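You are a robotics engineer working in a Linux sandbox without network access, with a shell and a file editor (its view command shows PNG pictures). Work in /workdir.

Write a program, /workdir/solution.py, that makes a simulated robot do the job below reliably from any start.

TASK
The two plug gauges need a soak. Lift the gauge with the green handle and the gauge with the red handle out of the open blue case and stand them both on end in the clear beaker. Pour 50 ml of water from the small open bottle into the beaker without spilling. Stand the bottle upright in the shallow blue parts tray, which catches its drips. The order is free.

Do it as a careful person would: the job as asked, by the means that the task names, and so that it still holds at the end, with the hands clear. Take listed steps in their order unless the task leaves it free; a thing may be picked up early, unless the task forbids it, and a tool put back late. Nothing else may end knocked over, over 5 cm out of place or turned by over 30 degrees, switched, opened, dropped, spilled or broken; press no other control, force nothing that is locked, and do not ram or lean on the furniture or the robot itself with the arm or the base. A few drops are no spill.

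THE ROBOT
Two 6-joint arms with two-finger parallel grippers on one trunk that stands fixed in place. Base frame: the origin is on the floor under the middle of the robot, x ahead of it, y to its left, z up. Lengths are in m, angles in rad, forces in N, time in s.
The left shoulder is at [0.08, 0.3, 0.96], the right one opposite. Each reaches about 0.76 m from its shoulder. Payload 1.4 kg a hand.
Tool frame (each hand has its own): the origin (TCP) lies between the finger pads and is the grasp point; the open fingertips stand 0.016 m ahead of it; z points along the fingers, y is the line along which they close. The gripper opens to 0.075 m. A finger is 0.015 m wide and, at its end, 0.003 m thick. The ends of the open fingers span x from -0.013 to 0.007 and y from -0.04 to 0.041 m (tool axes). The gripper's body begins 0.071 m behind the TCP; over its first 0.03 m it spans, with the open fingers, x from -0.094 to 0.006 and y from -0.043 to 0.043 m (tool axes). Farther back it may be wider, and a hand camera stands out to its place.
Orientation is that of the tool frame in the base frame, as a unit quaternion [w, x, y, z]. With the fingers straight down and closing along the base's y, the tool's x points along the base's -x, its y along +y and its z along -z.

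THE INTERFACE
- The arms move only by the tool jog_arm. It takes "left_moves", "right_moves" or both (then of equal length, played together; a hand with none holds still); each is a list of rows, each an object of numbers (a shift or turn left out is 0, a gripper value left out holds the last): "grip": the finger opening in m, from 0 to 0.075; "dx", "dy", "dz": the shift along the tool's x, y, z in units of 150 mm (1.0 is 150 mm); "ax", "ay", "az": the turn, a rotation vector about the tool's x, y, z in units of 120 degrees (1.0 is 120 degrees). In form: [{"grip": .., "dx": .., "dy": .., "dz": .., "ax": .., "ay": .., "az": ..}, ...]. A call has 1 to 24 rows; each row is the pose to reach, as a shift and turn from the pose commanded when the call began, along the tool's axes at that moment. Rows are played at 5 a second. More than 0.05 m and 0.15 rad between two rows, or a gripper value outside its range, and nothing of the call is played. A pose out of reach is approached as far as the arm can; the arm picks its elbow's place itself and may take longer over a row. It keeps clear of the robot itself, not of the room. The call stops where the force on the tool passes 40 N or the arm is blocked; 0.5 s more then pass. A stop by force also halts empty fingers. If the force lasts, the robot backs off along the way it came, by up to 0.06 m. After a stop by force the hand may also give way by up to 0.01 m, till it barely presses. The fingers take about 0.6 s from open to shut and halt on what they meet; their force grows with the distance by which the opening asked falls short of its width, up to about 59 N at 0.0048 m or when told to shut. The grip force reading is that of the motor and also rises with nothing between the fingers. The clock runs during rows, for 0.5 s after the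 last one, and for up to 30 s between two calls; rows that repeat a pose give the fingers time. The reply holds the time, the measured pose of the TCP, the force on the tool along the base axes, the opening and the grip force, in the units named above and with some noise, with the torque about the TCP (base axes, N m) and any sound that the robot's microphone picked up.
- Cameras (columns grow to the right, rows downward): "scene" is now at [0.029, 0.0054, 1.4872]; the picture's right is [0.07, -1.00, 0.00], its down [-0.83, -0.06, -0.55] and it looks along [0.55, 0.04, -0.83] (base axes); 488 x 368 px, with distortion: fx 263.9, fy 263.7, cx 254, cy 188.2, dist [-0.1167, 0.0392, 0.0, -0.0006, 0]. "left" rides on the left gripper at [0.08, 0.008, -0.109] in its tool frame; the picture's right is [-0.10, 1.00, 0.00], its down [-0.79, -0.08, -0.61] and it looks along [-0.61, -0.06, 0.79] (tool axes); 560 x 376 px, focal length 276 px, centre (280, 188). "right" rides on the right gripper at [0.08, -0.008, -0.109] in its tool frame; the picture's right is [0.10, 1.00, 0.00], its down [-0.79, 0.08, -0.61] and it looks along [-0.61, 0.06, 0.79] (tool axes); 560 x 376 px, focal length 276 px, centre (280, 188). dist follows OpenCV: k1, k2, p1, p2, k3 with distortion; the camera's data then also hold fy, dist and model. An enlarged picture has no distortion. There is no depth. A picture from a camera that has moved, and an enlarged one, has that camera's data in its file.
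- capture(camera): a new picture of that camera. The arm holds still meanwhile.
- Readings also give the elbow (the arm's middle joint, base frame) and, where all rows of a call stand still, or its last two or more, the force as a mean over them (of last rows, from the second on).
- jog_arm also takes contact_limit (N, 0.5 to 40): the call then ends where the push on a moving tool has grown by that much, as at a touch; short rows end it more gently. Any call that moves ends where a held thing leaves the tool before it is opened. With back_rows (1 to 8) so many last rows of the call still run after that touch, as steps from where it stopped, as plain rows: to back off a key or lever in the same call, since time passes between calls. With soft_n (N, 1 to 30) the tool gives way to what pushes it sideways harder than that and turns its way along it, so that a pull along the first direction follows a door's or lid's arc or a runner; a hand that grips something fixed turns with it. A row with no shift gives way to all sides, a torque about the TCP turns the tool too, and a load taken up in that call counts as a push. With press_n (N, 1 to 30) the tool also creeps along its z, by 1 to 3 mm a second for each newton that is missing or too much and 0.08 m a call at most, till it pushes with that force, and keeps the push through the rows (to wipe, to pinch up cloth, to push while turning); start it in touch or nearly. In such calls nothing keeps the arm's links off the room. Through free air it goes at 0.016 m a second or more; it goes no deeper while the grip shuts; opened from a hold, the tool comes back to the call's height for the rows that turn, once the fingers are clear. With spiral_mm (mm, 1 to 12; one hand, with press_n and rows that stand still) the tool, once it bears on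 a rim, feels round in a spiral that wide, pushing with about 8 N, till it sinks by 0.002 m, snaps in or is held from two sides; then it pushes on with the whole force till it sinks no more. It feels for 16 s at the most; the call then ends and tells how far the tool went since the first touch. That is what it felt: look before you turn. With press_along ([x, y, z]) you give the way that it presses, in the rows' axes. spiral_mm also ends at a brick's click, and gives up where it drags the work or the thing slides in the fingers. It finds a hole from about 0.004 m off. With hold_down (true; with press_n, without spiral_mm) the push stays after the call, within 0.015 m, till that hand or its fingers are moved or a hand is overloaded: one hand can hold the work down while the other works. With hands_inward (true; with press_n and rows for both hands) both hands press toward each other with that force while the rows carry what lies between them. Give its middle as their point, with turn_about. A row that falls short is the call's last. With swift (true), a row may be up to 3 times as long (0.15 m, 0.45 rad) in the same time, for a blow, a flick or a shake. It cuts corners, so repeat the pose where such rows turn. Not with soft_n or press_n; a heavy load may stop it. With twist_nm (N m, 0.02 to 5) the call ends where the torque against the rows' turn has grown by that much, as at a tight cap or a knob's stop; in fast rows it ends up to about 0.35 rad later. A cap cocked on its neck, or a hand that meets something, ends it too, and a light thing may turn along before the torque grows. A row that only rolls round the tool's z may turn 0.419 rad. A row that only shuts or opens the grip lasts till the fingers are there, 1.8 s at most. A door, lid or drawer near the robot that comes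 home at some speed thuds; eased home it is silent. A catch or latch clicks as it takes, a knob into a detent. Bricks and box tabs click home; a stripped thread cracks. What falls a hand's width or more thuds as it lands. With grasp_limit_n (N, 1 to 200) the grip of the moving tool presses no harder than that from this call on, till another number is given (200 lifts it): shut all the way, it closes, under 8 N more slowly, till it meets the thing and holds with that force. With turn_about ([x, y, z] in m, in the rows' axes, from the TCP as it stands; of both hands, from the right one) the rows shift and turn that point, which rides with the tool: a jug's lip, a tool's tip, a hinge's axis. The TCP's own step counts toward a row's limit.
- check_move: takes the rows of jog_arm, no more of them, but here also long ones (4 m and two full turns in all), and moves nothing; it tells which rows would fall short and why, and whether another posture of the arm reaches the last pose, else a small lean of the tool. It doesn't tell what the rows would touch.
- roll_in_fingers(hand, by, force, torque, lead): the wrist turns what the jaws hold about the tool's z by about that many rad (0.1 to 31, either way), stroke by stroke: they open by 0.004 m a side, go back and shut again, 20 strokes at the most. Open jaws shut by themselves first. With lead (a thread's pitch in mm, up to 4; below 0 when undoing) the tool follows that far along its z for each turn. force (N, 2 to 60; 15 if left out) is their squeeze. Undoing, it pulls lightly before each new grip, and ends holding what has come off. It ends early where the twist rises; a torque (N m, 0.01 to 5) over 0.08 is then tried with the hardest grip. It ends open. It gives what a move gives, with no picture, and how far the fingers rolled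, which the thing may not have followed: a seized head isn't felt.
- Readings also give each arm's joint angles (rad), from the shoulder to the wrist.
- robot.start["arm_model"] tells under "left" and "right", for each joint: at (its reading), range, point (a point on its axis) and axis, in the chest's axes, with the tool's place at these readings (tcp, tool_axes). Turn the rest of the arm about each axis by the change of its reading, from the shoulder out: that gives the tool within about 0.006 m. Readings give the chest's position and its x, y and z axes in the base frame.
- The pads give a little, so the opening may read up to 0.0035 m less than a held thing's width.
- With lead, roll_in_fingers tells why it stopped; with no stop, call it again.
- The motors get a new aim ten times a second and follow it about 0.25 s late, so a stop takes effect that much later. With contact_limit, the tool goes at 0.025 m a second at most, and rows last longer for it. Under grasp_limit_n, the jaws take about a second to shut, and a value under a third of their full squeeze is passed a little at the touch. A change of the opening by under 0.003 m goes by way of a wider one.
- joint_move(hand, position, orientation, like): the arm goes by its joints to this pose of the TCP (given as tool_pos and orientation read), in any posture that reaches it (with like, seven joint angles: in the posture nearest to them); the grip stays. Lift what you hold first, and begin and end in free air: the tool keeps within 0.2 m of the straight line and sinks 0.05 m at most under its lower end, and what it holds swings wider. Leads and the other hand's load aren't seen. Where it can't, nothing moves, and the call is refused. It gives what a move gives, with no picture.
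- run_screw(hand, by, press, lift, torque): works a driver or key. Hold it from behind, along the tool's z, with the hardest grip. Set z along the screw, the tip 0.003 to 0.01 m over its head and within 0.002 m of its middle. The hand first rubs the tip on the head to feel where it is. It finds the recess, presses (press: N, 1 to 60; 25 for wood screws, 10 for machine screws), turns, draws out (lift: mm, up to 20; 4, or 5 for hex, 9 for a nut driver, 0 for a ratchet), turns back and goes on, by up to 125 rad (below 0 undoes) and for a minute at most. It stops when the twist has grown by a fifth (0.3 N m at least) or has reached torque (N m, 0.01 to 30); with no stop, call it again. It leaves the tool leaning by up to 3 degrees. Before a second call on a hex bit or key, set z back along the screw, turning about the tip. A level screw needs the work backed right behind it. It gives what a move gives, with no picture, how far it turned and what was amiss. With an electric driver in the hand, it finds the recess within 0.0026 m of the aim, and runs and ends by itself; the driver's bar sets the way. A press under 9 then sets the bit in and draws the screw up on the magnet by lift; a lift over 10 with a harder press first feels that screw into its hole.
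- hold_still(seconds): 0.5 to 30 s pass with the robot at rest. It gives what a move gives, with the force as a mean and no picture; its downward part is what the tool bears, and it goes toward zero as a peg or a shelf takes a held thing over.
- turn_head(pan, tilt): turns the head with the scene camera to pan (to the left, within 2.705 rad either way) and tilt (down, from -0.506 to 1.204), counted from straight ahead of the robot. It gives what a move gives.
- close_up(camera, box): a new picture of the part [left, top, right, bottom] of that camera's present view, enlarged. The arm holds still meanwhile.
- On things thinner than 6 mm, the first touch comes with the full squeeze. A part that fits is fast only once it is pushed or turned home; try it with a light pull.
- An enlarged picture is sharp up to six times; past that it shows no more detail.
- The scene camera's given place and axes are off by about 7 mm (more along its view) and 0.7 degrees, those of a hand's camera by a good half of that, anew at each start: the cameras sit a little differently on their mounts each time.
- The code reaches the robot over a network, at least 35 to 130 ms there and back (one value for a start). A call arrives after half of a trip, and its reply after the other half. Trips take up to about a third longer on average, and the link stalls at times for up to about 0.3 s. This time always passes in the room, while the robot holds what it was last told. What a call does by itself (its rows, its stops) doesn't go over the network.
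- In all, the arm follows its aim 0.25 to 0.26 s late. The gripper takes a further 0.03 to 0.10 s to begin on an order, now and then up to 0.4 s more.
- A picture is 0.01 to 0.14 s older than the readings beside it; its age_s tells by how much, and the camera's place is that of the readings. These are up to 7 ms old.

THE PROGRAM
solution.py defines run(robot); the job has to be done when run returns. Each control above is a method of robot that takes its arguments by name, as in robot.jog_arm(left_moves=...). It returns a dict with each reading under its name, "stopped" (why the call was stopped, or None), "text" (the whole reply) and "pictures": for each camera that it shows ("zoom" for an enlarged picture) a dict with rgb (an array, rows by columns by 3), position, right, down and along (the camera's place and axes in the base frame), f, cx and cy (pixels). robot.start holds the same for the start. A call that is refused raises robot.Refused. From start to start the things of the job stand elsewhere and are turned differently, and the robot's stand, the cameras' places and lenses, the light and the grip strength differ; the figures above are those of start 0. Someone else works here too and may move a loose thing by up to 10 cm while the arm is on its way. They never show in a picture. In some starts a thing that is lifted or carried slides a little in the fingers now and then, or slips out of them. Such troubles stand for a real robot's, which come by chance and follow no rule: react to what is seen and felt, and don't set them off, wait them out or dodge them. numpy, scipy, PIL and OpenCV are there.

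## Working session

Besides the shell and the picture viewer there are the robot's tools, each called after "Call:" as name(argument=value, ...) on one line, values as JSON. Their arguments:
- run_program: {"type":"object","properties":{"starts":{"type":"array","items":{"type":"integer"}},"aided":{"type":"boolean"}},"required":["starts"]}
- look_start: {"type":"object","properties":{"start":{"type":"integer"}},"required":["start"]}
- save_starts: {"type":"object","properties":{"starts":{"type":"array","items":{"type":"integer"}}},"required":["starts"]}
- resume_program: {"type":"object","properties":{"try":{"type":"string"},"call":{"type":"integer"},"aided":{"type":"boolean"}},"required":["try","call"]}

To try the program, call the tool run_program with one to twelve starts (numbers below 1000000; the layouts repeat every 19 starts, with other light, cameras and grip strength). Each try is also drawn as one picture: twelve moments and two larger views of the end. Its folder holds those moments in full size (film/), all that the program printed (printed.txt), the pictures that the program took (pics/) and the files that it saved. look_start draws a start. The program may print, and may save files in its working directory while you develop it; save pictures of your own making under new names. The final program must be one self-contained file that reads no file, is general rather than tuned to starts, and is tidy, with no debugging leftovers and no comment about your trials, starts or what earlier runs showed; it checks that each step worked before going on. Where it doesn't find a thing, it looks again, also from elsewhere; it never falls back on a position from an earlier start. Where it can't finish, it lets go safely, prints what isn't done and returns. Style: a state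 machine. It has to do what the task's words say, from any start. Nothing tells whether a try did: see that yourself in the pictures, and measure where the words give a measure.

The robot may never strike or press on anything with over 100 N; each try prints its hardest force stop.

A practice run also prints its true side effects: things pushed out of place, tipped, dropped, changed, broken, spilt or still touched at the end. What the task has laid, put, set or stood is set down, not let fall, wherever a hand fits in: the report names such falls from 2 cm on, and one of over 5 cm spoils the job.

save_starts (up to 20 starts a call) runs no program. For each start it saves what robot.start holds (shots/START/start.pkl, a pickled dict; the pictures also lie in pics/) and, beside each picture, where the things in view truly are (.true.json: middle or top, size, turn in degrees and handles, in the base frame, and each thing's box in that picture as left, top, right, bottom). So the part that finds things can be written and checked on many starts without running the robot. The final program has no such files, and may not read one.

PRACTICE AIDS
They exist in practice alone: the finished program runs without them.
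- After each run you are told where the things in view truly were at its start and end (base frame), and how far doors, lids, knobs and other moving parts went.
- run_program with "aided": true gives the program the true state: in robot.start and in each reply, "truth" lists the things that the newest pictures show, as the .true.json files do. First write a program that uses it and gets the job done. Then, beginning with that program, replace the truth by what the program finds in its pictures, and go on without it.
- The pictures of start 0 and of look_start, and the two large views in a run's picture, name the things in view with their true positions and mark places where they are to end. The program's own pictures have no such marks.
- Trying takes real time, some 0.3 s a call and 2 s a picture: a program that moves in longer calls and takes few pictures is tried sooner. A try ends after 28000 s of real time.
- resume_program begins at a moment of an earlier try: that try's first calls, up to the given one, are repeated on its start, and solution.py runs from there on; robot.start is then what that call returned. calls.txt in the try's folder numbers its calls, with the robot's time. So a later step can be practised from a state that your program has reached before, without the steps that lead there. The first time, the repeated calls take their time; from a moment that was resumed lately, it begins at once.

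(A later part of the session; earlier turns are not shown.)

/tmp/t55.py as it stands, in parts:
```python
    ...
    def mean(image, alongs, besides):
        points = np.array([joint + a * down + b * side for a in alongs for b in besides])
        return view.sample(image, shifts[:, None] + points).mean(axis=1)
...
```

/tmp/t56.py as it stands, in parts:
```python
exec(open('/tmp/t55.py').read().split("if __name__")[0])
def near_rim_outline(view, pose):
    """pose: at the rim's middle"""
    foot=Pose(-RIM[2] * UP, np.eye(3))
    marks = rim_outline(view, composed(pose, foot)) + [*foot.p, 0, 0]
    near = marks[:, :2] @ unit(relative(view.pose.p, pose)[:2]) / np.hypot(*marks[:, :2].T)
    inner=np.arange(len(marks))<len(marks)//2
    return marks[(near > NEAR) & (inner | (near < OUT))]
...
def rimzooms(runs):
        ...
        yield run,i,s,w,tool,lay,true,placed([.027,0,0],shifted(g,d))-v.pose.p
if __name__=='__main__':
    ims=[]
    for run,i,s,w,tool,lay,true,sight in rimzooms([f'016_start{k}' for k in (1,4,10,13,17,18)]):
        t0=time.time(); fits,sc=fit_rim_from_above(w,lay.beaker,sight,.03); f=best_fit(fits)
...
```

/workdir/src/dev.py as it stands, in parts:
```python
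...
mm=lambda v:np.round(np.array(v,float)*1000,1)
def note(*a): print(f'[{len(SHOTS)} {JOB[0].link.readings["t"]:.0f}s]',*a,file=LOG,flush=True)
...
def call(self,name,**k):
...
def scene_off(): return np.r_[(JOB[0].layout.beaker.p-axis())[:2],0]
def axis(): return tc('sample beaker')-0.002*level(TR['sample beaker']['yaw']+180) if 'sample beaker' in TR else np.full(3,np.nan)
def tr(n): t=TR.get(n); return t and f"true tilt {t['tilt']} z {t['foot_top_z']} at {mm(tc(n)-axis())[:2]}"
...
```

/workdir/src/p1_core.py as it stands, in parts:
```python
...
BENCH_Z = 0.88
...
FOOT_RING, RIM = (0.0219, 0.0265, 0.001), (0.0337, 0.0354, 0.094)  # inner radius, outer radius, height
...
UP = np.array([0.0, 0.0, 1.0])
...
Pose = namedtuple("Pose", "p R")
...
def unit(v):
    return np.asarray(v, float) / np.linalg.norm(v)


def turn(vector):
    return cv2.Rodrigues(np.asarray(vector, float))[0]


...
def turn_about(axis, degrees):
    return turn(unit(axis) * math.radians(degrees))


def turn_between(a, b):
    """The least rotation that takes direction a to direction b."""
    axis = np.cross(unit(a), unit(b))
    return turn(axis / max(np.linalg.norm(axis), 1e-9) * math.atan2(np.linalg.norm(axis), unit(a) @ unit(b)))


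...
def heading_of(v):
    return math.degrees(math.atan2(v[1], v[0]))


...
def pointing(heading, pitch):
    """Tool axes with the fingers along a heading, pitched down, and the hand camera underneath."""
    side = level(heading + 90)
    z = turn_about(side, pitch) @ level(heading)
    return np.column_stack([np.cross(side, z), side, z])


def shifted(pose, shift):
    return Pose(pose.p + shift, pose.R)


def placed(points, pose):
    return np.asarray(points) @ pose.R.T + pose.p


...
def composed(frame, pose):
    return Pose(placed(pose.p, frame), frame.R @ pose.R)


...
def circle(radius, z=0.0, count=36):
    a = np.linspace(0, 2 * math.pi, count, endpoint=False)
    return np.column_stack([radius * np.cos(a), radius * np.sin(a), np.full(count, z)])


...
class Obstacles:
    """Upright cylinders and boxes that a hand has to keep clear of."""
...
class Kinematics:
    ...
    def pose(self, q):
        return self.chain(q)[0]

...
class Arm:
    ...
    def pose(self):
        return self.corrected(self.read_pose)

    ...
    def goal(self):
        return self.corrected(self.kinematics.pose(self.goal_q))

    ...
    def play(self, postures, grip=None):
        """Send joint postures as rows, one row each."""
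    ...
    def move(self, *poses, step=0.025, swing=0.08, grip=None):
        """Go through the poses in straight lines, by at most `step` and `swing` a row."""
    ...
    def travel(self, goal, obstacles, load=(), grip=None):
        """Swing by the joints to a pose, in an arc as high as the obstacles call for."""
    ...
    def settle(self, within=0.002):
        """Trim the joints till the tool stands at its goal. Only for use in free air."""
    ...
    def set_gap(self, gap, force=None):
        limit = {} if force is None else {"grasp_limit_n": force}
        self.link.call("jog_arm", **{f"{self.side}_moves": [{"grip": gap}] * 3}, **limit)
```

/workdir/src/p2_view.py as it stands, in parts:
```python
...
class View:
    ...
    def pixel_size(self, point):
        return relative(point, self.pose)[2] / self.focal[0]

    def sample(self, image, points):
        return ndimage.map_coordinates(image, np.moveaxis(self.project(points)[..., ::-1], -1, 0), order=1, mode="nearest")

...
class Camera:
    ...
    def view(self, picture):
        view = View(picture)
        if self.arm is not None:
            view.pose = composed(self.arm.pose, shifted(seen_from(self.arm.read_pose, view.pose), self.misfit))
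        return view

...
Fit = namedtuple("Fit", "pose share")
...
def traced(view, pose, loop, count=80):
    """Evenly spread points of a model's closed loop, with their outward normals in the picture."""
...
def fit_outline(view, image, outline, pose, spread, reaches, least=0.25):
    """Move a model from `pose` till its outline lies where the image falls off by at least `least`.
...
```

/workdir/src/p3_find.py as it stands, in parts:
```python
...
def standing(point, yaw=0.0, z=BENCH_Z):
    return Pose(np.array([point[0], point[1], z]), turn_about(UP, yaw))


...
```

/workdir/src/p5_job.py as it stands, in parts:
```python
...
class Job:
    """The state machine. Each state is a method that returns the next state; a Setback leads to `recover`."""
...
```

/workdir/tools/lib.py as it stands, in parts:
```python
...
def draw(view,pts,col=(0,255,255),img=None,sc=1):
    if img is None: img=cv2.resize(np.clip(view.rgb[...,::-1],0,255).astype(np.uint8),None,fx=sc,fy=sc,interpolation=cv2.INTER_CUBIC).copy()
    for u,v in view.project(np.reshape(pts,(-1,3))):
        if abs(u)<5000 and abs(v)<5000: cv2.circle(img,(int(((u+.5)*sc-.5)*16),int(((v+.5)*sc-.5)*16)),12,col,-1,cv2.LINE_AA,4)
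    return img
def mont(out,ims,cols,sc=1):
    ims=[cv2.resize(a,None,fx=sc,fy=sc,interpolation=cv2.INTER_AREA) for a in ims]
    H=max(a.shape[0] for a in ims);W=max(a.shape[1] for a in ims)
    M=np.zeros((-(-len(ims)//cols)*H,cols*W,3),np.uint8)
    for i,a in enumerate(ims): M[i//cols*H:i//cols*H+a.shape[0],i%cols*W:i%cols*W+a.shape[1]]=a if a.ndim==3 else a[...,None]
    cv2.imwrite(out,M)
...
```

View /workdir/view/a.png

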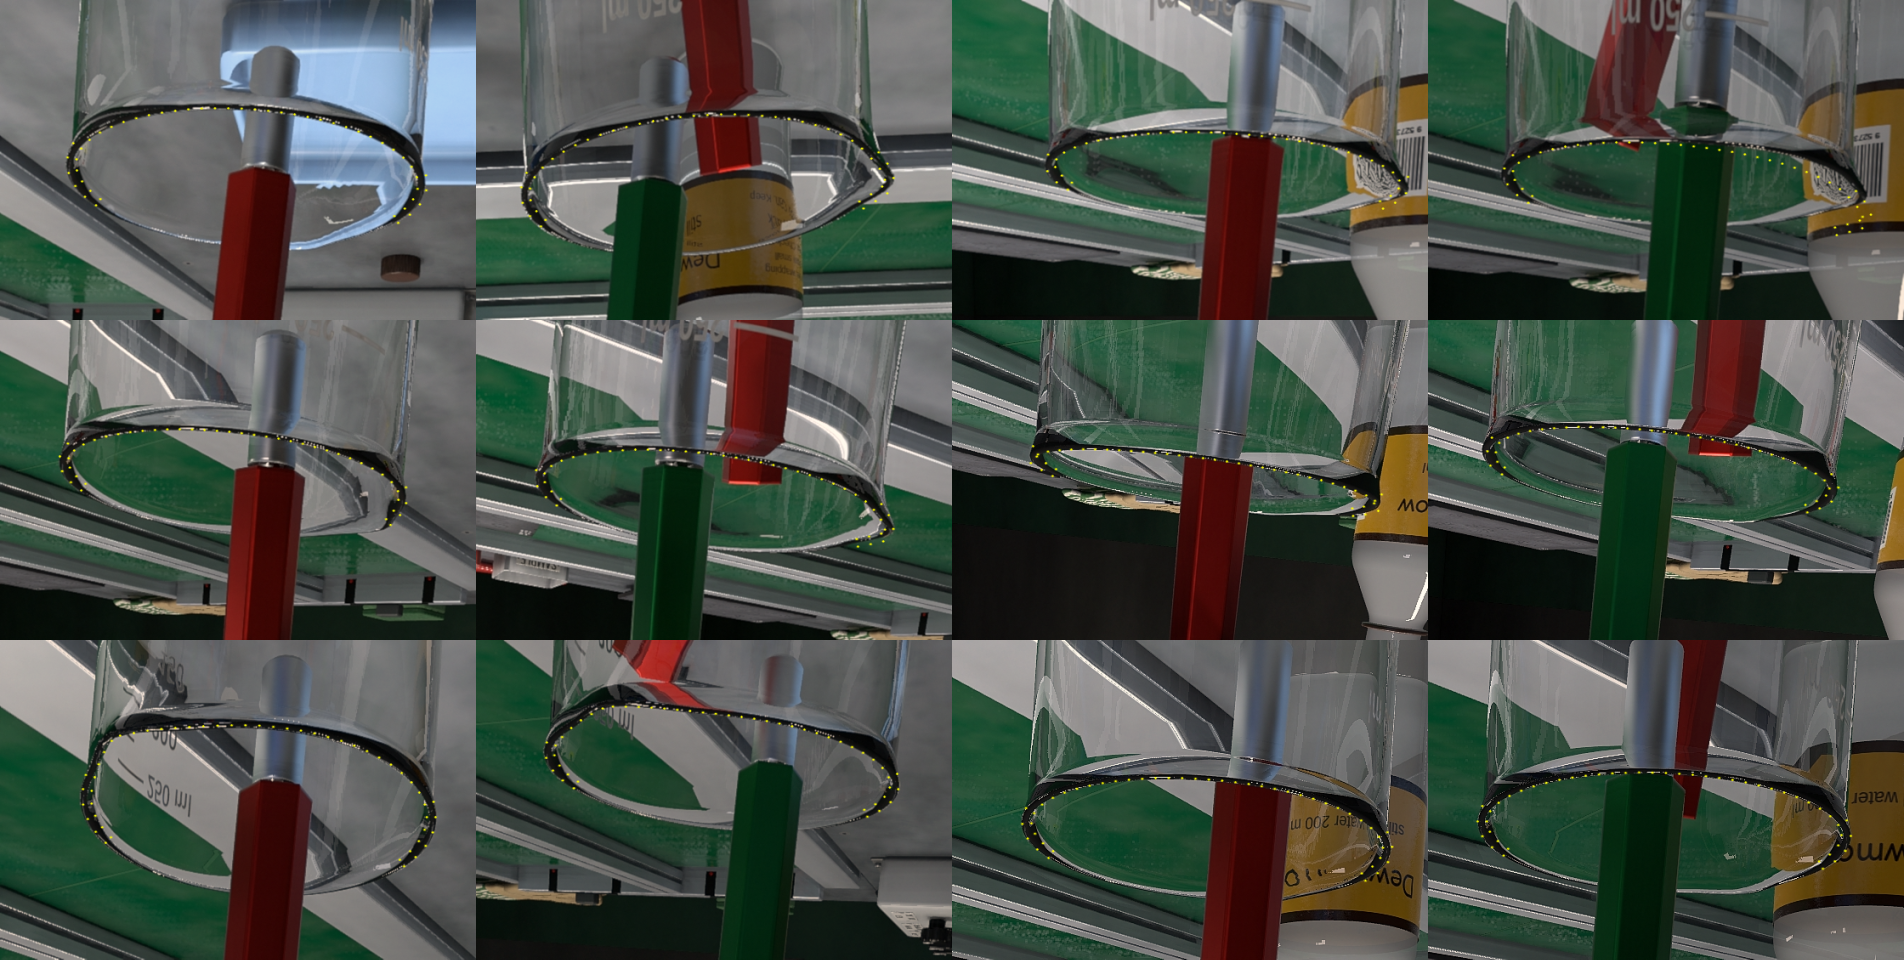

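```bash
cd /workdir; cat > /tmp/t57.py <<'E'
exec(open('/tmp/t56.py').read().split("if __name__")[0])
def fit_rim_along(view, beaker, sight, along):
    top = Pose(beaker.p + RIM[2] * UP, beaker.R)
    hand = unit(top.p - view.pose.p); normal=unit(np.cross(sight, hand)); third=np.cross(normal,unit(sight))
    marks = near_rim_outline(view, top)
    out = 0.0009 * marks[:, 3:] @ view.pose.R[:, :2].T
    points = marks[:, :3] @ top.R.T
    rng=np.random.default_rng(0)
    span=np.array([0.002,0.006,along,0.1,0.1]); tries=rng.uniform(-1,1,(12000,5))*span
    for blur,narrow in ((0.0006,.15),(0.0004,.07),(0.0003,.03),(0.0002,0)):
        shade = view.shade(blur / view.pixel_size(top.p))
        shifts = tries[:, :3] @ np.array([third,normal,unit(sight)])
        tilts = Rotation.from_rotvec(np.c_[tries[:, 3:], np.zeros(len(tries))]).as_matrix()
        light, dark = (view.sample(shade, top.p + shifts[:, None] + (points + side * out*(0.4+blur/.001)) @ tilts.transpose(0, 2, 1)) for side in (1, -1))
        scores = np.clip(light - dark, -0.2, CL).mean(axis=1)/CL - 0.01*((tries/span)**2).sum(axis=1)
        best=np.argsort(-scores)[:30]
        tries=np.repeat(tries[best],100,axis=0)+rng.normal(size=(3000,5))*narrow*np.array([.01,.008,.01,.15,.15])
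    k=best[0]
    return Fit(Pose(top.p+shifts[k],tilts[k]@top.R),scores[k])
CL=.4
if __name__=='__main__':
    ims=[]
    for run,i,s,w,tool,lay,true,sight in rimzooms([f'016_start{k}' for k in (1,4,10,13,17,18)]):
        t0=time.time(); f=fit_rim_along(w,lay.beaker,sight,.03); t1=time.time()-t0
        g=fit_outline(w, -w.shade(), near_rim_outline, f.pose, (0.001,) * 3 + (0.02, 0.02, 0), (4, 3), 0.15)
        c=placed([.013,0,0],composed(tool,Pose(*s['hg']))); out=[]
        for x in (f,g):
            U=turn_between(x.pose.R[:,2],UP); e=lay.beaker.p+RIM[2]*UP+U@(c-x.pose.p)-true
            out.append(f'{x.share:.2f}{np.round(e@turn_about(UP,heading_of(tool.R[:,2]))*1000,1)} tilt {np.round(np.degrees(x.pose.R[:2,2]),1)}')
        print(run,i,' '.join(out),'%.1fs'%t1, 'yaw',round(heading_of(lay.beaker.R[:,0])),s['all']['sample beaker']['yaw'])
        ims.append(draw(w,placed(near_rim_outline(w,f.pose)[:,:3],f.pose)))
    mont('view/a.png',ims,4,.85)
E
python3 /tmp/t57.py
```

```text
Traceback (most recent call last):
  File "/tmp/t57.py", line 1, in <module>
    exec(open('/tmp/t56.py').read().split("if __name__")[0])
    ~~~~^^^^^^^^^^^^^^^^^^^^^^^^^^^^^^^^^^^^^^^^^^^^^^^^^^^^
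  File "<string>", line 1
    exec(open('/tmp/t55.py').read().split("
                                          ^
SyntaxError: unterminated string literal (detected at line 1)
```

```bash
cd /workdir; sed -i '1s/.*/exec(open("\/tmp\/t56.py").read().rsplit("if __name__",1)[0])/' /tmp/t57.py; python3 /tmp/t57.py
```

```text
016_start1 28 0.91[-3.3 -1.3 -2.5] tilt [-1.   3.8] 0.79[-4.3 -1.4 -2.5] tilt [-0.6  2.8] 0.9s yaw 99 -81.0
016_start1 55 0.93[-2.2 -1.7  0.3] tilt [1.4 6.8] 0.56[-2.8 -1.4  0.9] tilt [1.7 6.3] 0.7s yaw 99 -82.0
016_start4 37 0.65[ 2.  -1.6 -2.2] tilt [-2.6  0.6] 0.61[ 1.6 -1.7 -2. ] tilt [-2.7  0.2] 0.6s yaw 1 -43.0
016_start4 76 0.53[ 1.  -2.2 -3.3] tilt [-0.3 -3.2] 0.38[-0.1 -2.5 -2.9] tilt [-1.7 -4. ] 0.7s yaw 138 -43.0
016_start10 28 0.85[-3.3  0.5  0. ] tilt [-2.1 -2.1] 0.73[-3.1  0.3 -0.2] tilt [-2.1 -3. ] 0.6s yaw 118 -62.0
016_start10 64 0.80[-2.2 -0.2 -0.4] tilt [-1.5 -3.4] 0.67[-1.5 -0.2 -0.6] tilt [-1.9 -3.8] 0.7s yaw 113 -62.0
016_start13 28 0.78[-3.5 -0.8  1.2] tilt [ 1.  -1.7] 0.77[-2.2 -0.4  1.2] tilt [ 0.8 -1.8] 0.7s yaw -4 -99.0
016_start13 55 0.76[-3.9 -1.6  0.9] tilt [ 3.  -0.1] 0.80[-5.  -1.6  0.4] tilt [ 1.6 -1.3] 0.6s yaw -33 -101.0
016_start17 28 0.97[-1.8 -0.7  0.1] tilt [-1.3 -1.1] 0.61[-2.3 -0.4  0.5] tilt [-0.9 -0.8] 0.7s yaw -85 94.0
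016_start17 55 0.93[-2.1 -1.2  0.5] tilt [ 0.1 -1.1] 0.71[-2.4 -1.1  0.9] tilt [-0.3 -0.7] 0.7s yaw -85 94.0
016_start18 28 0.93[-0.9 -0.8  1. ] tilt [1.3 3.1] 0.72[-0.2 -0.7  0.8] tilt [1.2 2.9] 0.7s yaw 71 -107.0
016_start18 55 0.88[-0.4 -0.4 -0.3] tilt [1.4 3.5] 0.79[ 0.4 -0.3 -0.3] tilt [1.8 3.5] 0.7s yaw 71 -107.0
```

```bash
cd /workdir; cat > /tmp/t58.py <<'E'
exec(open("/tmp/t56.py").read().rsplit("if __name__",1)[0])
def fit_rim_along(view, beaker, sight, along,R0=.0345,WO=.5,TH=.001,ARC=-.35,GAP=.0016,seed=0):
    top = standing(beaker.p,z=BENCH_Z + RIM[2])
    normal=unit(np.cross(sight, top.p - view.pose.p)); axes=np.array([np.cross(normal,unit(sight)),normal,unit(sight)])
    marks = traced(view, top, circle(R0, 0, 120), 70)
    marks = marks[marks[:, :2] @ unit((view.pose.p - top.p)[:2]) > ARC*R0]
    points, out = marks[:, :3], GAP * marks[:, 3:] @ view.pose.R[:, :2].T
    rng=np.random.default_rng(seed)
    span=np.array([TH,0.006,along,0.1,0.1]); tries=rng.uniform(-1,1,(12000,5))*span
    for blur,narrow in ((0.0006,.15),(0.0004,.07),(0.0003,.03),(0.0003,0)):
        shade = view.shade(blur / view.pixel_size(top.p))
        shifts = tries[:, :3] @ axes
        tilts = Rotation.from_rotvec(np.c_[tries[:, 3:], np.zeros(len(tries))]).as_matrix()
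        inside, on, outside = (view.sample(shade, top.p + shifts[:, None] + (points + side * out) @ tilts.transpose(0, 2, 1)) for side in (-1, 0, 1))
        scores = (np.clip(inside - on, -0.2, CL)+WO*np.clip(outside - on, -0.2, CL)).mean(axis=1)/CL/(1+WO) - 0.01*((tries/span)**2).sum(axis=1)
        best=np.argsort(-scores)[:30]
        tries=np.repeat(tries[best],100,axis=0)+rng.normal(size=(3000,5))*narrow*np.array([.005,.008,.01,.15,.15])
    k=best[0]
    return Fit(Pose(top.p+shifts[k],tilts[k]@top.R),scores[k])
CL=.4
if __name__=='__main__':
    D=list(rimzooms([f'016_start{k}' for k in (1,4,10,13,17,18)]))
    for kw in (dict(),dict(WO=0),dict(WO=1),dict(TH=.0005),dict(TH=.002),dict(R0=.034),dict(ARC=-1.1),dict(ARC=-.7),dict(seed=1)):
      E=[]
      for run,i,s,w,tool,lay,true,sight in D:
        x=fit_rim_along(w,lay.beaker,sight,.03,**kw)
        c=placed([.013,0,0],composed(tool,Pose(*s['hg'])))
        U=turn_between(x.pose.R[:,2],UP); e=lay.beaker.p+RIM[2]*UP+U@(c-x.pose.p)-true
        E.append([*e@turn_about(UP,heading_of(tool.R[:,2]))*1000,x.share,*np.degrees(x.pose.R[:2,2])])
      E=np.array(E); print(kw,'mean',E[:,:4].mean(0).round(2),'sd',E[:,:3].std(0).round(1),'max',abs(E[:,:3]).max(0).round(1),'min share %.2f'%E[:,3].min(),'tilt diff',np.linalg.norm(E[2::2,4:]-E[3::2,4:],axis=1).round(1))
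      if not kw: print(E.round(1))
E
python3 /tmp/t58.py
```

```text
{} mean [-0.37 -1.06 -0.44  0.77] sd [2.5 1.1 2.4] max [7.4 3.  7. ] min share 0.58 tilt diff [0.3 2.2 1.2 0.9 2.2]
[[ 2.6 -2.9 -7.   0.8  1.2  1. ]
 [ 0.2 -1.4 -0.2  0.8  3.3  5.2]
 [ 1.9 -2.1 -2.3  0.7 -2.3  0.7]
 [ 2.  -3.  -2.   0.6 -2.2  0.5]
 [-2.2  0.4  0.7  0.9 -0.1  0.3]
 [-7.4 -0.4  2.   0.7  0.7 -1.8]
 [-0.8 -0.1  2.3  0.8  2.3  1. ]
 [-1.6 -1.1  0.4  0.8  3.3  0.6]
 [-0.9 -0.1 -0.   0.8 -0.1 -0.3]
 [-0.4 -1.2  0.8  0.7  0.4  0.5]
 [ 0.8 -0.4  0.2  0.9  1.8  3.3]
 [ 1.3 -0.4 -0.2  0.8  3.2  5.1]]
{'WO': 0} mean [ 0.94 -2.19 -2.69  0.78] sd [4.8 4.1 6.5] max [15.1 15.2 18. ] min share 0.53 tilt diff [18.4  3.5  1.2  4.5  1.3]
{'WO': 1} mean [-0.6  -0.79 -0.16  0.78] sd [2.3 0.8 1.5] max [7.1 2.1 3.1] min share 0.62 tilt diff [3.9 1.7 2.3 0.6 1.5]
{'TH': 0.0005} mean [-0.49 -0.74 -0.27  0.76] sd [2.3 1.  2. ] max [7.5 3.  5. ] min share 0.58 tilt diff [0.4 1.5 1.4 1.4 1.9]
{'TH': 0.002} mean [-0.37 -0.93 -0.38  0.78] sd [2.2 0.9 1.6] max [4.1 3.  3.3] min share 0.58 tilt diff [0.5 4.4 1.2 0.5 1.4]
{'R0': 0.034} mean [-0.18 -0.97 -0.18  0.78] sd [2.7 0.9 1.8] max [8.2 2.2 3.5] min share 0.58 tilt diff [2.7 4.4 1.5 0.5 1.1]
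{'ARC': -1.1} mean [ 0.57 -0.97 -1.75  0.56] sd [1.4 1.  1.7] max [2.4 3.3 6.5] min share 0.39 tilt diff [0.2 0.7 0.8 0.6 2.1]
{'ARC': -0.7} mean [-0.69 -0.78 -0.36  0.71] sd [1.6 1.2 2.5] max [4.5 3.1 6.1] min share 0.52 tilt diff [0.4 3.9 5.9 0.7 0.7]
{'seed': 1} mean [-0.43 -0.78 -0.07  0.77] sd [2.3 1.  2. ] max [7.  3.  4.8] min share 0.57 tilt diff [0.2 1.4 1.2 4.9 2.4]
```

```bash
cd /workdir; cat > /tmp/t59.py <<'E'
exec(open("/tmp/t56.py").read().rsplit("if __name__",1)[0])
def fit_rim_along(view, beaker, sight, along,R0=.03455,B=.00085,TH=.001,ARC=-.35,OUT=.5,seed=0,CL=.4,PEN=.01,spout=False):
    top = Pose(beaker.p+RIM[2]*UP,beaker.R)
    normal=unit(np.cross(sight, top.p - view.pose.p)); axes=np.array([np.cross(normal,unit(sight)),normal,unit(sight)])
    marks = traced(view, standing(top.p,z=top.p[2]), circle(R0, 0, 120), 70)
    near=marks[:, :2] @ unit((view.pose.p - top.p)[:2]) / R0
    out=marks[:, 3:] @ view.pose.R[:, :2].T
    a,b=near>ARC,(near>ARC)&(near<OUT)
    points=np.r_[marks[a,:3]-B*out[a],marks[b,:3]+B*out[b]]; out=np.r_[-out[a],out[b]]
    rng=np.random.default_rng(seed)
    span=np.array([TH,0.006,along,0.1,0.1]); tries=rng.uniform(-1,1,(12000,5))*span
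    for blur,narrow in ((0.0006,.15),(0.0004,.07),(0.0003,.03),(0.0002,0)):
        shade = view.shade(blur / view.pixel_size(top.p))
        shifts = tries[:, :3] @ axes
        tilts = Rotation.from_rotvec(np.c_[tries[:, 3:], np.zeros(len(tries))]).as_matrix()
        light, dark = (view.sample(shade, top.p + shifts[:, None] + (points + side * out*(0.00036+.9*blur)) @ tilts.transpose(0, 2, 1)) for side in (1, -1))
        scores = np.clip(light - dark, -0.2, CL).mean(axis=1)/CL - PEN*((tries/span)**2).sum(axis=1)
        best=np.argsort(-scores)[:30]
        tries=np.repeat(tries[best],100,axis=0)+rng.normal(size=(3000,5))*narrow*np.array([.007,.008,.01,.15,.15])
    k=best[0]
    return Fit(Pose(top.p+shifts[k],tilts[k]@top.R),scores[k])
if __name__=='__main__':
    D=list(rimzooms([f'016_start{k}' for k in (1,4,10,13,17,18)]))
    for kw in (dict(),dict(TH=.0005),dict(TH=.002),dict(R0=.0342),dict(R0=.0349),dict(B=.0011),dict(ARC=-1.1),dict(ARC=-.7),dict(OUT=.8),dict(OUT=1.1),dict(CL=.25),dict(CL=.6),dict(seed=1)):
      E=[]
      for run,i,s,w,tool,lay,true,sight in D:
        x=fit_rim_along(w,lay.beaker,sight,.03,**kw)
        c=placed([.013,0,0],composed(tool,Pose(*s['hg'])))
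        U=turn_between(x.pose.R[:,2],UP); e=lay.beaker.p+RIM[2]*UP+U@(c-x.pose.p)-true
        E.append([*e@turn_about(UP,heading_of(tool.R[:,2]))*1000,x.share,*np.degrees(x.pose.R[:2,2])])
      E=np.array(E); print(kw,'mean',E[:,:4].mean(0).round(2),'sd',E[:,:3].std(0).round(1),'max',abs(E[:,:3]).max(0).round(1),'min share %.2f'%E[:,3].min(),'tilt diff',np.linalg.norm(E[2::2,4:]-E[3::2,4:],axis=1).round(1))
      if not kw: print(E.round(1))
E
python3 /tmp/t59.py
```

```text
{} mean [-0.47 -0.69 -0.42  0.78] sd [2.3 0.7 2. ] max [6.8 2.2 4.6] min share 0.54 tilt diff [0.4 0.9 0.4 4.3 0.3]
[[-0.3 -0.2 -4.6  0.8 -2.4  3. ]
 [ 1.6 -1.4 -1.7  0.8  0.8  4.3]
 [ 2.9 -1.7 -2.7  0.6 -2.5  0.2]
 [ 1.5 -2.2 -1.7  0.5 -2.5  0.6]
 [-2.   0.2  0.1  0.8 -0.7 -1.5]
 [-6.8 -0.2  1.7  0.8 -0.2 -2.2]
 [-0.4 -0.2  1.1  0.8  1.8 -1.4]
 [-0.8 -1.1 -1.1  0.8  1.4 -1.5]
 [-0.9 -0.1  0.3  0.9  0.3 -0.3]
 [-0.3 -0.4  3.   0.8  3.5  2.6]
 [ 0.4 -0.6  0.7  0.9  1.3  3.6]
 [-0.7 -0.4 -0.1  0.8  1.4  3.8]]
{'TH': 0.0005} mean [-0.   -0.75 -0.54  0.76] sd [2.1 0.7 2.1] max [6.5 2.2 4.8] min share 0.54 tilt diff [0.4 2.4 1.6 3.9 1.3]
{'TH': 0.002} mean [-1.02 -0.93 -0.12  0.79] sd [2.6 0.9 1.7] max [7.3 3.1 2.7] min share 0.51 tilt diff [0.6 2.8 2.  4.3 0.8]
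{'R0': 0.0342} mean [-0.18 -0.81 -0.55  0.78] sd [2.3 0.7 1.4] max [6.3 2.1 3.4] min share 0.52 tilt diff [2.3 1.4 0.8 0.7 0.4]
{'R0': 0.0349} mean [-0.29 -0.91 -0.61  0.77] sd [1.9 1.1 2.1] max [4.  3.3 4.5] min share 0.54 tilt diff [0.2 2.8 2.9 4.4 1.3]
{'B': 0.0011} mean [-0.88 -0.83 -0.02  0.75] sd [2.5 0.8 1.5] max [7.7 2.6 2.8] min share 0.52 tilt diff [0.3 1.3 0.4 4.  0.4]
{'ARC': -1.1} mean [-0.51 -0.55 -1.08  0.5 ] sd [2.  1.2 3.2] max [4.5 3.1 6.8] min share 0.36 tilt diff [7.8 0.7 9.1 0.5 2.2]
{'ARC': -0.7} mean [-0.32 -0.79 -0.57  0.67] sd [1.2 0.9 1.9] max [2.5 3.  5.5] min share 0.47 tilt diff [0.5 3.1 2.9 4.6 0.6]
{'OUT': 0.8} mean [-0.18 -0.77 -0.5   0.76] sd [1.  0.7 2. ] max [2.6 2.4 4.8] min share 0.59 tilt diff [0.3 3.1 2.7 4.1 0.5]
{'OUT': 1.1} mean [-0.57 -0.72 -0.28  0.7 ] sd [2.3 0.8 1.8] max [6.8 1.9 4.8] min share 0.53 tilt diff [4.2 1.1 0.7 0.3 2. ]
{'CL': 0.25} mean [-0.16 -0.77 -0.55  0.79] sd [1.1 1.  1.9] max [2.5 3.2 4.5] min share 0.50 tilt diff [0.2 2.9 0.9 4.3 1.7]
{'CL': 0.6} mean [-0.59 -0.65 -0.35  0.74] sd [2.3 0.8 2. ] max [6.9 2.3 5. ] min share 0.53 tilt diff [0.5 0.8 0.2 4.4 1.1]
{'seed': 1} mean [-0.5  -0.68 -0.35  0.78] sd [2.2 0.8 1.9] max [6.8 2.4 4.6] min share 0.54 tilt diff [0.4 2.5 0.3 3.9 1.5]
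```

```bash
cd /workdir; cat > /tmp/t60.py <<'E'
exec(open("/tmp/t56.py").read().rsplit("if __name__",1)[0])
def fit_rim_along(view, beaker, sight, along,R0=.03455,B=.00085,TH=.0015,ARC=-.45,OUT=.7,seed=0,CL=.3,PEN=.01,SL=.0035,DIP=0,SA=29):
    top = standing(beaker.p,z=BENCH_Z+RIM[2])
    normal=unit(np.cross(sight, top.p - view.pose.p)); axes=np.array([np.cross(normal,unit(sight)),normal,unit(sight)])
    marks = traced(view, top, circle(R0, 0, 120), 70)
    near=marks[:, :2] @ unit((view.pose.p - top.p)[:2]) / R0
    marks=np.r_[marks[near>ARC]*[1,1,1,-1,-1],marks[(near>ARC)&(near<OUT)]]
    points,out=marks[:,:3],marks[:, 3:] @ view.pose.R[:, :2].T
    ang=np.arctan2(points[:,1],points[:,0])
    rng=np.random.default_rng(seed)
    span=np.array([TH,0.006,along,0.1,0.1,math.pi]); tries=rng.uniform(-1,1,(12000,6))*span
    for blur,narrow in ((0.0006,.15),(0.0005,.1),(0.0004,.07),(0.0003,.03),(0.0002,0)):
        shade = view.shade(blur / view.pixel_size(top.p))
        shifts = tries[:, :3] @ axes
        tilts = Rotation.from_rotvec(np.c_[tries[:, 3:5], np.zeros(len(tries))]).as_matrix()
        sp=np.clip(1-np.abs((ang-tries[:,5:]+math.pi)%(2*math.pi)-math.pi)/math.radians(SA),0,1)[...,None]**1.5
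        P=points+sp*(points/R0*SL-DIP*UP)
        light, dark = (view.sample(shade, top.p + shifts[:, None] + (P + out*(B+side*(0.00036+.9*blur))) @ tilts.transpose(0, 2, 1)) for side in (1, -1))
        scores = np.clip(light - dark, -0.2, CL).mean(axis=1)/CL - PEN*((tries/span)[:,:5]**2).sum(axis=1)
        best=np.argsort(-scores)[:30]; win=tries[best[0]]
        tries=np.repeat(tries[best],100,axis=0)+rng.normal(size=(3000,6))*narrow*np.array([.007,.008,.01,.15,.15,8])
    k=best[0]
    return Fit(Pose(top.p+shifts[k],tilts[k]@turn(UP*win[5])),scores[k])
if __name__=='__main__':
    D=list(rimzooms([f'016_start{k}' for k in (1,4,10,13,17,18)]))
    for kw in (dict(),dict(DIP=.001),dict(DIP=.002),dict(DIP=.003),dict(DIP=.002,SL=.0045),dict(DIP=.002,SA=22),dict(DIP=.002,SA=36),dict(DIP=.002,seed=1)):
      E=[]
      for run,i,s,w,tool,lay,true,sight in D:
        x=fit_rim_along(w,lay.beaker,sight,.03,**kw)
        c=placed([.013,0,0],composed(tool,Pose(*s['hg'])))
        U=turn_between(x.pose.R[:,2],UP); e=lay.beaker.p+RIM[2]*UP+U@(c-x.pose.p)-true
        E.append([*e@turn_about(UP,heading_of(tool.R[:,2]))*1000,x.share,*np.degrees(x.pose.R[:2,2]),(heading_of(x.pose.R[:,0])-s['all']['sample beaker']['yaw'])%360-180])
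      E=np.array(E); print(kw,'mean',E[:,:4].mean(0).round(3),'sd',E[:,:3].std(0).round(1),'max',abs(E[:,:3]).max(0).round(1),'min share %.2f'%E[:,3].min(),'tilt diff',np.linalg.norm(E[2::2,4:6]-E[3::2,4:6],axis=1).round(1))
      if kw==dict(DIP=.002): print(E.round(1))
E
python3 /tmp/t60.py
```

```text
{} mean [-1.338 -0.531 -0.002  0.772] sd [2.3 1.4 2.3] max [7.  3.2 5.4] min share 0.56 tilt diff [1.1 1.9 6.7 1.  1. ]
{'DIP': 0.001} mean [-1.52  -1.033  0.068  0.786] sd [2.2 0.8 2.1] max [6.7 2.6 5.8] min share 0.61 tilt diff [1.  1.7 8.2 0.5 0.5]
{'DIP': 0.002} mean [-1.206 -0.893 -0.229  0.776] sd [2.4 0.8 1.7] max [7.1 2.6 4.3] min share 0.61 tilt diff [0.7 1.  1.2 1.2 0.5]
[[  -2.1   -0.7   -4.3    0.8   -2.5    2.  -111.9]
 [  -1.6   -1.7    0.2    0.8    1.9    6.3   -5.8]
 [   2.5   -1.8   -2.7    0.7   -2.7    0.1  -18.4]
 [   1.    -2.6   -1.6    0.6   -2.     0.2   80. ]
 [  -2.1    0.2    0.2    0.8   -0.5   -1.3 -135.6]
 [  -7.1   -0.1    1.8    0.7   -0.2   -2.3  -99. ]
 [   0.9   -0.2    1.8    0.7    2.2   -0.1  -83.1]
 [  -3.2   -1.4    0.8    0.7    3.3   -0.3   21.5]
 [  -0.6   -0.1    0.2    0.9    0.7    0.2   75.4]
 [  -2.    -1.5    0.6    0.8   -0.    -0.8   83. ]
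 [   0.1   -0.6    0.5    0.9    1.     3.   -51.1]
 [  -0.4   -0.2   -0.4    0.9    1.4    3.3  -43.6]]
{'DIP': 0.003} mean [-1.222 -0.904 -0.183  0.772] sd [2.7 0.9 2.4] max [7.  3.  5.6] min share 0.59 tilt diff [0.5 1.4 7.5 0.7 0.5]
{'DIP': 0.002, 'SL': 0.0045} mean [-1.189 -0.833 -0.141  0.787] sd [2.3 0.7 1.6] max [6.6 2.3 3.1] min share 0.60 tilt diff [1.  2.1 1.1 1.1 0.7]
{'DIP': 0.002, 'SA': 22} mean [-1.397 -0.966 -0.279  0.788] sd [2.3 0.7 1.6] max [7.2 2.2 2.9] min share 0.62 tilt diff [0.7 3.1 2.8 0.7 0.1]
{'DIP': 0.002, 'SA': 36} mean [-0.877 -0.907 -0.5    0.771] sd [2.7 0.8 1.6] max [7.5 2.3 4.4] min share 0.63 tilt diff [0.7 1.8 0.9 1.2 0.5]
{'DIP': 0.002, 'seed': 1} mean [-0.897 -0.839 -0.368  0.779] sd [2.1 0.8 2.3] max [5.1 2.4 5.4] min share 0.61 tilt diff [0.7 3.1 6.7 1.  0. ]
```

```bash
cd /workdir; cat > src/x_fric.py <<'E'
def get_ready(self):
    arm=self.right; kin=arm.kinematics
    way = [Pose(np.array([x, -.3, z]), pointing(0, 75)) for x, z in ((0.27, 1.0), (0.33, 1.06))]
    arm.move(*way, grip=0.014)
    F=arm.FRICTION.copy()
    for p0 in (Pose(np.array([.54,.03,1.13]),pointing(45,32)),Pose(np.array([.52,-.03,1.10]),pointing(45,32))):
        arm.travel(p0,Obstacles()); note('posture',arm.goal_q)
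        def err(): return mm((arm.pose.p-arm.goal.p)@turn_about(UP,36))
        def stat(tag,E): E=np.array(E); note(tag,'mean',E.mean(0).round(1),'sd',E.std(0).round(1),'z',E[:,2])
        E=[]
        for _ in range(6): arm.play([arm.goal_q]); E.append(err())
        stat('zero',E)
        E=[]
        for _ in range(3): arm.set_gap(.019); E.append(err()); arm.set_gap(.014); E.append(err())
        stat('gap',E)
        for tag,fr,step,rep in (('F step5',1,.005,0),('F step15',1,.015,0),('F step5 rep3',1,.005,3),('0 step5',0,.005,0),('F step2',1,.002,0)):
            arm.FRICTION=F*fr; E=[]
            for _ in range(8):
                arm.move(p0); arm.move(shifted(p0,-.02*UP),step=.01)
                arm.move(*[shifted(p0,-.035*UP)]*(1+rep),step=step); E.append(err())
            stat(tag,E)
Job.get_ready=get_ready
Job.recover=lambda self:None
E
tools/build.sh dev src/x_fric.py; cat tools/build.sh
```

```text
1804 solution.py
#!/bin/bash
# build.sh [dev [extra.py]]
cd /workdir
cat src/p[0-9]_*.py > solution.py
[ "$1" = dev ] && cat src/dev.py $2 >> solution.py
python -m py_compile solution.py && wc -l solution.py
```

Call:
run_program(starts=[1,4], aided=true)

```text
start 1: the program ran to its end; ended at 324 s after 267 calls; force stops 0; side effects: none; picture: runs/019_start1/film.png
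truly, at the start (base frame, m): green plug gauge middle [0.541, -0.15, 0.89], turned 180.0 degrees; sample beaker middle [0.46, 0.067, 0.927], turned -81.0 degrees; red plug gauge middle [0.491, -0.15, 0.89], turned 180.0 degrees; small water bottle middle [0.579, 0.091, 0.95], turned -14.0 degrees; parts tray top [0.43, 0.208, 0.884], turned 173.0 degrees; blue parts tray middle [0.43, 0.208, 0.889], turned 173.0 degrees; water bottle cap middle [0.45, 0.45, 0.887], turned -180.0 degrees; gauge case catch middle [0.449, -0.128, 0.905], slid to 0.022 (shut 0.0, open 0.022); blue gauge case middle [0.519, -0.15, 0.894], turned -180.0 degrees; gauge case lid middle [0.606, -0.151, 0.971], turned to 105.0 degrees (shut 0.0, open 105.0); belt speed dial middle [0.545, 0.59, 0.946], turned to 0.0 degrees (shut -90.0, open 90.0)
truly, at the end (base frame, m): green plug gauge middle [0.541, -0.15, 0.89], turned 180.0 degrees; sample beaker middle [0.46, 0.067, 0.927], turned -81.0 degrees; red plug gauge middle [0.491, -0.15, 0.89], turned 180.0 degrees; small water bottle middle [0.579, 0.091, 0.95], turned -14.0 degrees; parts tray top [0.43, 0.208, 0.884], turned 173.0 degrees; blue parts tray middle [0.43, 0.208, 0.889], turned 173.0 degrees; gauge case lid middle [0.606, -0.151, 0.971], turned to 105.0 degrees (shut 0.0, open 105.0); water bottle cap middle [0.45, 0.45, 0.887], turned -180.0 degrees; gauge case catch middle [0.449, -0.128, 0.905], slid to 0.022 (shut 0.0, open 0.022); blue gauge case middle [0.519, -0.15, 0.894], turned -180.0 degrees; belt emergency stop middle [0.455, 0.59, 0.961], slid to 0.0 (shut 0.0, open 0.008); belt speed dial middle [0.545, 0.59, 0.946], turned to 0.0 degrees (shut -90.0, open 90.0); empty graphite tray middle [0.768, -0.27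, 0.883], turned -180.0 degrees
truly, parts that move: gauge case catch slides from 0 (shut) to 22 (open) mm: 22 at the start, 22 to 22 on the way, 22 at the end; gauge case lid turns from 0 (shut) to 105 (open) degrees: 105 at the start, 105 to 105 on the way, 105 at the end; belt speed dial turns from -90 (shut) to 90 (open) degrees: 0 at the start, 0 to 0 on the way, 0 at the end; belt emergency stop slides from 0 (shut) to 8 (open) mm: 0 at the start, 0 to 0 on the way, 0 at the end

start 4: the program ran to its end; ended at 320 s after 267 calls; force stops 0; side effects: none; picture: runs/019_start4/film.png
truly, at the start (base frame, m): green plug gauge middle [0.591, -0.2, 0.89], turned 180.0 degrees; sample beaker middle [0.61, 0.029, 0.927], turned -43.0 degrees; red plug gauge middle [0.541, -0.2, 0.89], turned 180.0 degrees; small water bottle middle [0.615, 0.133, 0.95], turned -118.0 degrees; parts tray top [0.461, 0.14, 0.884], turned 84.0 degrees; blue parts tray middle [0.461, 0.14, 0.889], turned 84.0 degrees; gauge case catch middle [0.499, -0.178, 0.905], slid to 0.022 (shut 0.0, open 0.022); blue gauge case middle [0.569, -0.2, 0.894], turned -180.0 degrees; belt emergency stop middle [0.505, 0.54, 0.961], slid to 0.0 (shut 0.0, open 0.008); gauge case lid middle [0.656, -0.201, 0.971], turned to 105.0 degrees (shut 0.0, open 105.0); belt speed dial middle [0.595, 0.54, 0.946], turned to 0.0 degrees (shut -90.0, open 90.0); right lane switch middle [0.595, 0.635, 0.943], turned to 0.0 degrees (shut -45.0, open 45.0)
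truly, at the end (base frame, m): green plug gauge middle [0.591, -0.2, 0.89], turned 180.0 degrees; sample beaker middle [0.61, 0.029, 0.927], turned -43.0 degrees; red plug gauge middle [0.541, -0.2, 0.89], turned 180.0 degrees; small water bottle middle [0.615, 0.133, 0.95], turned -118.0 degrees; parts tray top [0.461, 0.14, 0.884], turned 84.0 degrees; gauge case catch middle [0.499, -0.178, 0.905], slid to 0.022 (shut 0.0, open 0.022); water bottle cap middle [0.5, 0.4, 0.887], turned -180.0 degrees; blue parts tray middle [0.461, 0.14, 0.889], turned 84.0 degrees; gauge case lid middle [0.656, -0.201, 0.971], turned to 105.0 degrees (shut 0.0, open 105.0); blue gauge case middle [0.569, -0.2, 0.894], turned -180.0 degrees; belt emergency stop middle [0.505, 0.54, 0.961], slid to 0.0 (shut 0.0, open 0.008); belt speed dial middle [0.595, 0.54, 0.946], turned to 0.0 degrees (shut -90.0, open 90.0); right lane switch middle [0.595, 0.635, 0.943], turned to 0.0 degrees (shut -45.0, open 45.0)
truly, parts that move: gauge case catch slides from 0 (shut) to 22 (open) mm: 22 at the start, 22 to 22 on the way, 22 at the end; belt emergency stop slides from 0 (shut) to 8 (open) mm: 0 at the start, 0 to 0 on the way, 0 at the end; gauge case lid turns from 0 (shut) to 105 (open) degrees: 105 at the start, 105 to 105 on the way, 105 at the end; belt speed dial turns from -90 (shut) to 90 (open) degrees: 0 at the start, 0 to 0 on the way, 0 at the end; right lane switch turns from -45 (shut) to 45 (open) degrees: 0 at the start, 0 to 0 on the way, 0 at the end
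```

```bash
cd /workdir; cat runs/019_start1/log.txt runs/019_start4/log.txt | grep -v set_gap | cut -c1-170
```

```text
[0 6s] posture [ 0.5562  0.7119  0.5306  0.8985  1.3769 -0.1231]
[0 11s] zero mean [-0.5 -0.4  8.8] sd [0.  0.1 0.3] z [9.2 9.1 9.  8.8 8.7 8.3]
[0 19s] gap mean [2.2 0.5 2.2] sd [0.6 0.1 1.7] z [ 4.4  4.1 -0.7  1.9  1.9  1.9]
[0 46s] F step5 mean [ 0.3  2.1 -3.7] sd [0.3 0.6 1. ] z [-4.3 -5.5 -4.  -3.7 -2.7 -2.8 -4.3 -2.3]
[0 71s] F step15 mean [-0.4  1.6 -1. ] sd [0.5 0.6 0.5] z [-1.5 -0.2 -0.4 -1.2 -1.2 -1.7 -0.9 -0.9]
[0 103s] F step5 rep3 mean [-1.1  1.9 -3.3] sd [0.5 0.3 0.8] z [-4.  -3.1 -3.8 -2.9 -4.4 -3.6 -1.7 -3.1]
[0 131s] 0 step5 mean [-0.1 -0.2 -6.3] sd [0.2 0.2 0.6] z [-7.5 -6.  -6.7 -6.1 -6.5 -6.2 -5.3 -6.4]
[0 165s] F step2 mean [-1.4  1.6 -1.7] sd [0.4 0.7 1.2] z [ 0.3 -2.8 -0.2 -2.4 -1.9 -2.8 -1.2 -2.8]
[0 166s] posture [ 0.4601  0.3629  1.2094  0.5812  1.2962 -0.177 ]
[0 171s] zero mean [-1.7 -0.5 -1.5] sd [0.  0.1 0. ] z [-1.5 -1.5 -1.5 -1.5 -1.4 -1.4]
[0 179s] gap mean [-1.8 -0.6 -1.2] sd [0.1 0.1 0.2] z [-1.5 -1.3 -1.2 -1.2 -1.1 -1. ]
[0 206s] F step5 mean [-2.1 -1.5 -0.7] sd [0.6 0.4 0.7] z [-0.6 -0.5 -1.4 -1.8 -0.9  0.7 -0.4 -0.9]
[0 230s] F step15 mean [-2.1 -2.2 -0.9] sd [0.6 0.4 0.9] z [ 0.6 -0.1 -0.6 -1.2 -0.7 -1.8 -1.1 -2.3]
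[0 263s] F step5 rep3 mean [-2.4 -2.1 -0.1] sd [0.4 0.4 0.7] z [-0.4 -0.1 -1.  -0.4 -0.2  1.5  0.6 -0.6]
[0 290s] 0 step5 mean [-1.  -2.1 -1.3] sd [0.6 0.6 1.4] z [-3.3 -2.  -1.1  2.  -1.  -2.  -1.4 -1.8]
[0 324s] F step2 mean [-1.8 -2.9  1.6] sd [0.2 0.3 1.1] z [-0.3  1.2  1.2  1.4  2.2  1.2  3.5  2.6]
[0 6s] posture [ 0.5565  0.7095  0.536   0.8957  1.377  -0.1229]
[0 11s] zero mean [1.5 1.6 2.1] sd [0.  0.1 0. ] z [2.1 2.1 2.1 2.1 2.2 2.2]
[0 19s] gap mean [3.5 1.8 0.4] sd [0.9 0.2 3. ] z [ 3.2  3.3  1.2 -1.9  1.4 -5. ]
[0 46s] F step5 mean [ 0.4  2.2 -5.5] sd [0.1 0.4 0.5] z [-6.2 -6.2 -5.  -6.  -5.4 -5.1 -5.  -4.8]
[0 70s] F step15 mean [ 0.1  2.  -5.2] sd [0.2 0.4 0.4] z [-5.8 -5.7 -5.2 -4.5 -4.7 -5.2 -5.3 -4.9]
[0 103s] F step5 rep3 mean [-0.1  1.7 -4.4] sd [0.3 0.3 0.4] z [-3.9 -4.9 -4.1 -4.3 -5.1 -4.6 -4.  -3.9]
[0 131s] 0 step5 mean [ 0.4 -0.  -6.4] sd [0.2 0.3 0.3] z [-6.5 -7.1 -6.2 -6.4 -6.3 -6.2 -5.9 -6.7]
[0 164s] F step2 mean [-0.7  1.  -3.1] sd [0.2 0.4 0.5] z [-3.6 -2.3 -3.3 -3.2 -3.9 -2.5 -3.  -3.3]
[0 165s] posture [ 0.4603  0.3625  1.2108  0.5804  1.2964 -0.1768]
[0 170s] zero mean [-0.4 -1.6 -0.8] sd [0.  0.1 0. ] z [-0.8 -0.8 -0.8 -0.8 -0.8 -0.8]
[0 178s] gap mean [-1.2 -1.3 -2.2] sd [0.3 0.2 0.3] z [-1.9 -1.8 -2.5 -2.5 -2.4 -2.3]
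[0 205s] F step5 mean [-1.5 -1.2 -1.4] sd [0.3 0.4 0.4] z [-1.2 -1.  -2.  -1.6 -1.  -1.  -1.7 -1.5]
[0 228s] F step15 mean [-1.8 -1.7 -1.2] sd [0.5 0.2 0.5] z [-1.8 -1.8 -1.3 -1.4 -1.3 -0.3 -0.5 -1.2]
[0 260s] F step5 rep3 mean [-1.4 -1.9 -0.9] sd [0.2 0.2 0.3] z [-1.2 -0.7 -0.8 -1.4 -1.2 -0.7 -0.8 -0.4]
[0 286s] 0 step5 mean [-0.5 -2.4 -2.1] sd [0.3 0.3 0.5] z [-1.3 -2.3 -1.8 -3.  -1.9 -1.7 -2.4 -2.4]
[0 320s] F step2 mean [-1.3 -2.4  0.1] sd [0.3 0.3 0.5] z [ 0.9 -0.3 -0.7  0.1 -0.1  0.9  0.2 -0. ]
```

```bash
cd /workdir; cat > src/x_fric.py <<'E'
def get_ready(self):
    arm=self.right; kin=arm.kinematics; rng=np.random.default_rng(1)
    way = [Pose(np.array([x, -.3, z]), pointing(0, 75)) for x, z in ((0.27, 1.0), (0.33, 1.06))]
    arm.move(*way, grip=0.014)
    for p1 in (Pose(np.array([.54,.03,1.13]),pointing(45,32)),Pose(np.array([.52,-.03,1.10]),pointing(45,32))):
        arm.travel(p1,Obstacles()); note('posture',arm.goal_q)
        def err(g): return mm((arm.pose.p-g.p)@turn_about(UP,36))
        def stat(tag,E): E=np.array(E); note(tag,'mean',E.mean(0).round(1),'sd',E.std(0).round(1),'z',E[:,2])
        for tag in ('settle','offset','offset2'):
            E=[];G=[]
            for n in range(9):
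                p0=shifted(p1,rng.uniform(-1,1,3)*.006-[.004,.003,0]); arm.trim[:]=0
                arm.move(shifted(p0,.01*UP),grip=.014); low,down=shifted(p0,-.03*UP),shifted(p0,-.045*UP)
                if tag=='settle':
                    arm.move(low,step=.008); arm.settle(.001); arm.move(down,step=.005)
                else:
                    marks=[low,down] if tag=='offset' else [shifted(low,.012*UP),shifted(low,-.004*UP),down]; off=np.zeros(3)
                    for m in marks:
                        arm.move(shifted(m,off),step=.005); off=arm.goal.p-arm.pose.p
                E.append(err(down)); b=arm.pose
                if n%3==0: arm.move(shifted(arm.goal,.0005*UP),grip=.019)
                elif n%3==1: arm.link.call('jog_arm',right_moves=[{'grip':.019}])
                else: arm.link.call('jog_arm',right_moves=[{'dx':0}]*8)
                G.append(err(b))
            stat(tag,E); G=np.array(G); note('  release tiny shift',G[0::3,2],'grip only',G[1::3,2],'zero x8',G[2::3,2],arm.gap)
Job.get_ready=get_ready
Job.recover=lambda self:None
E
tools/build.sh dev src/x_fric.py
```

```text
1808 solution.py
```

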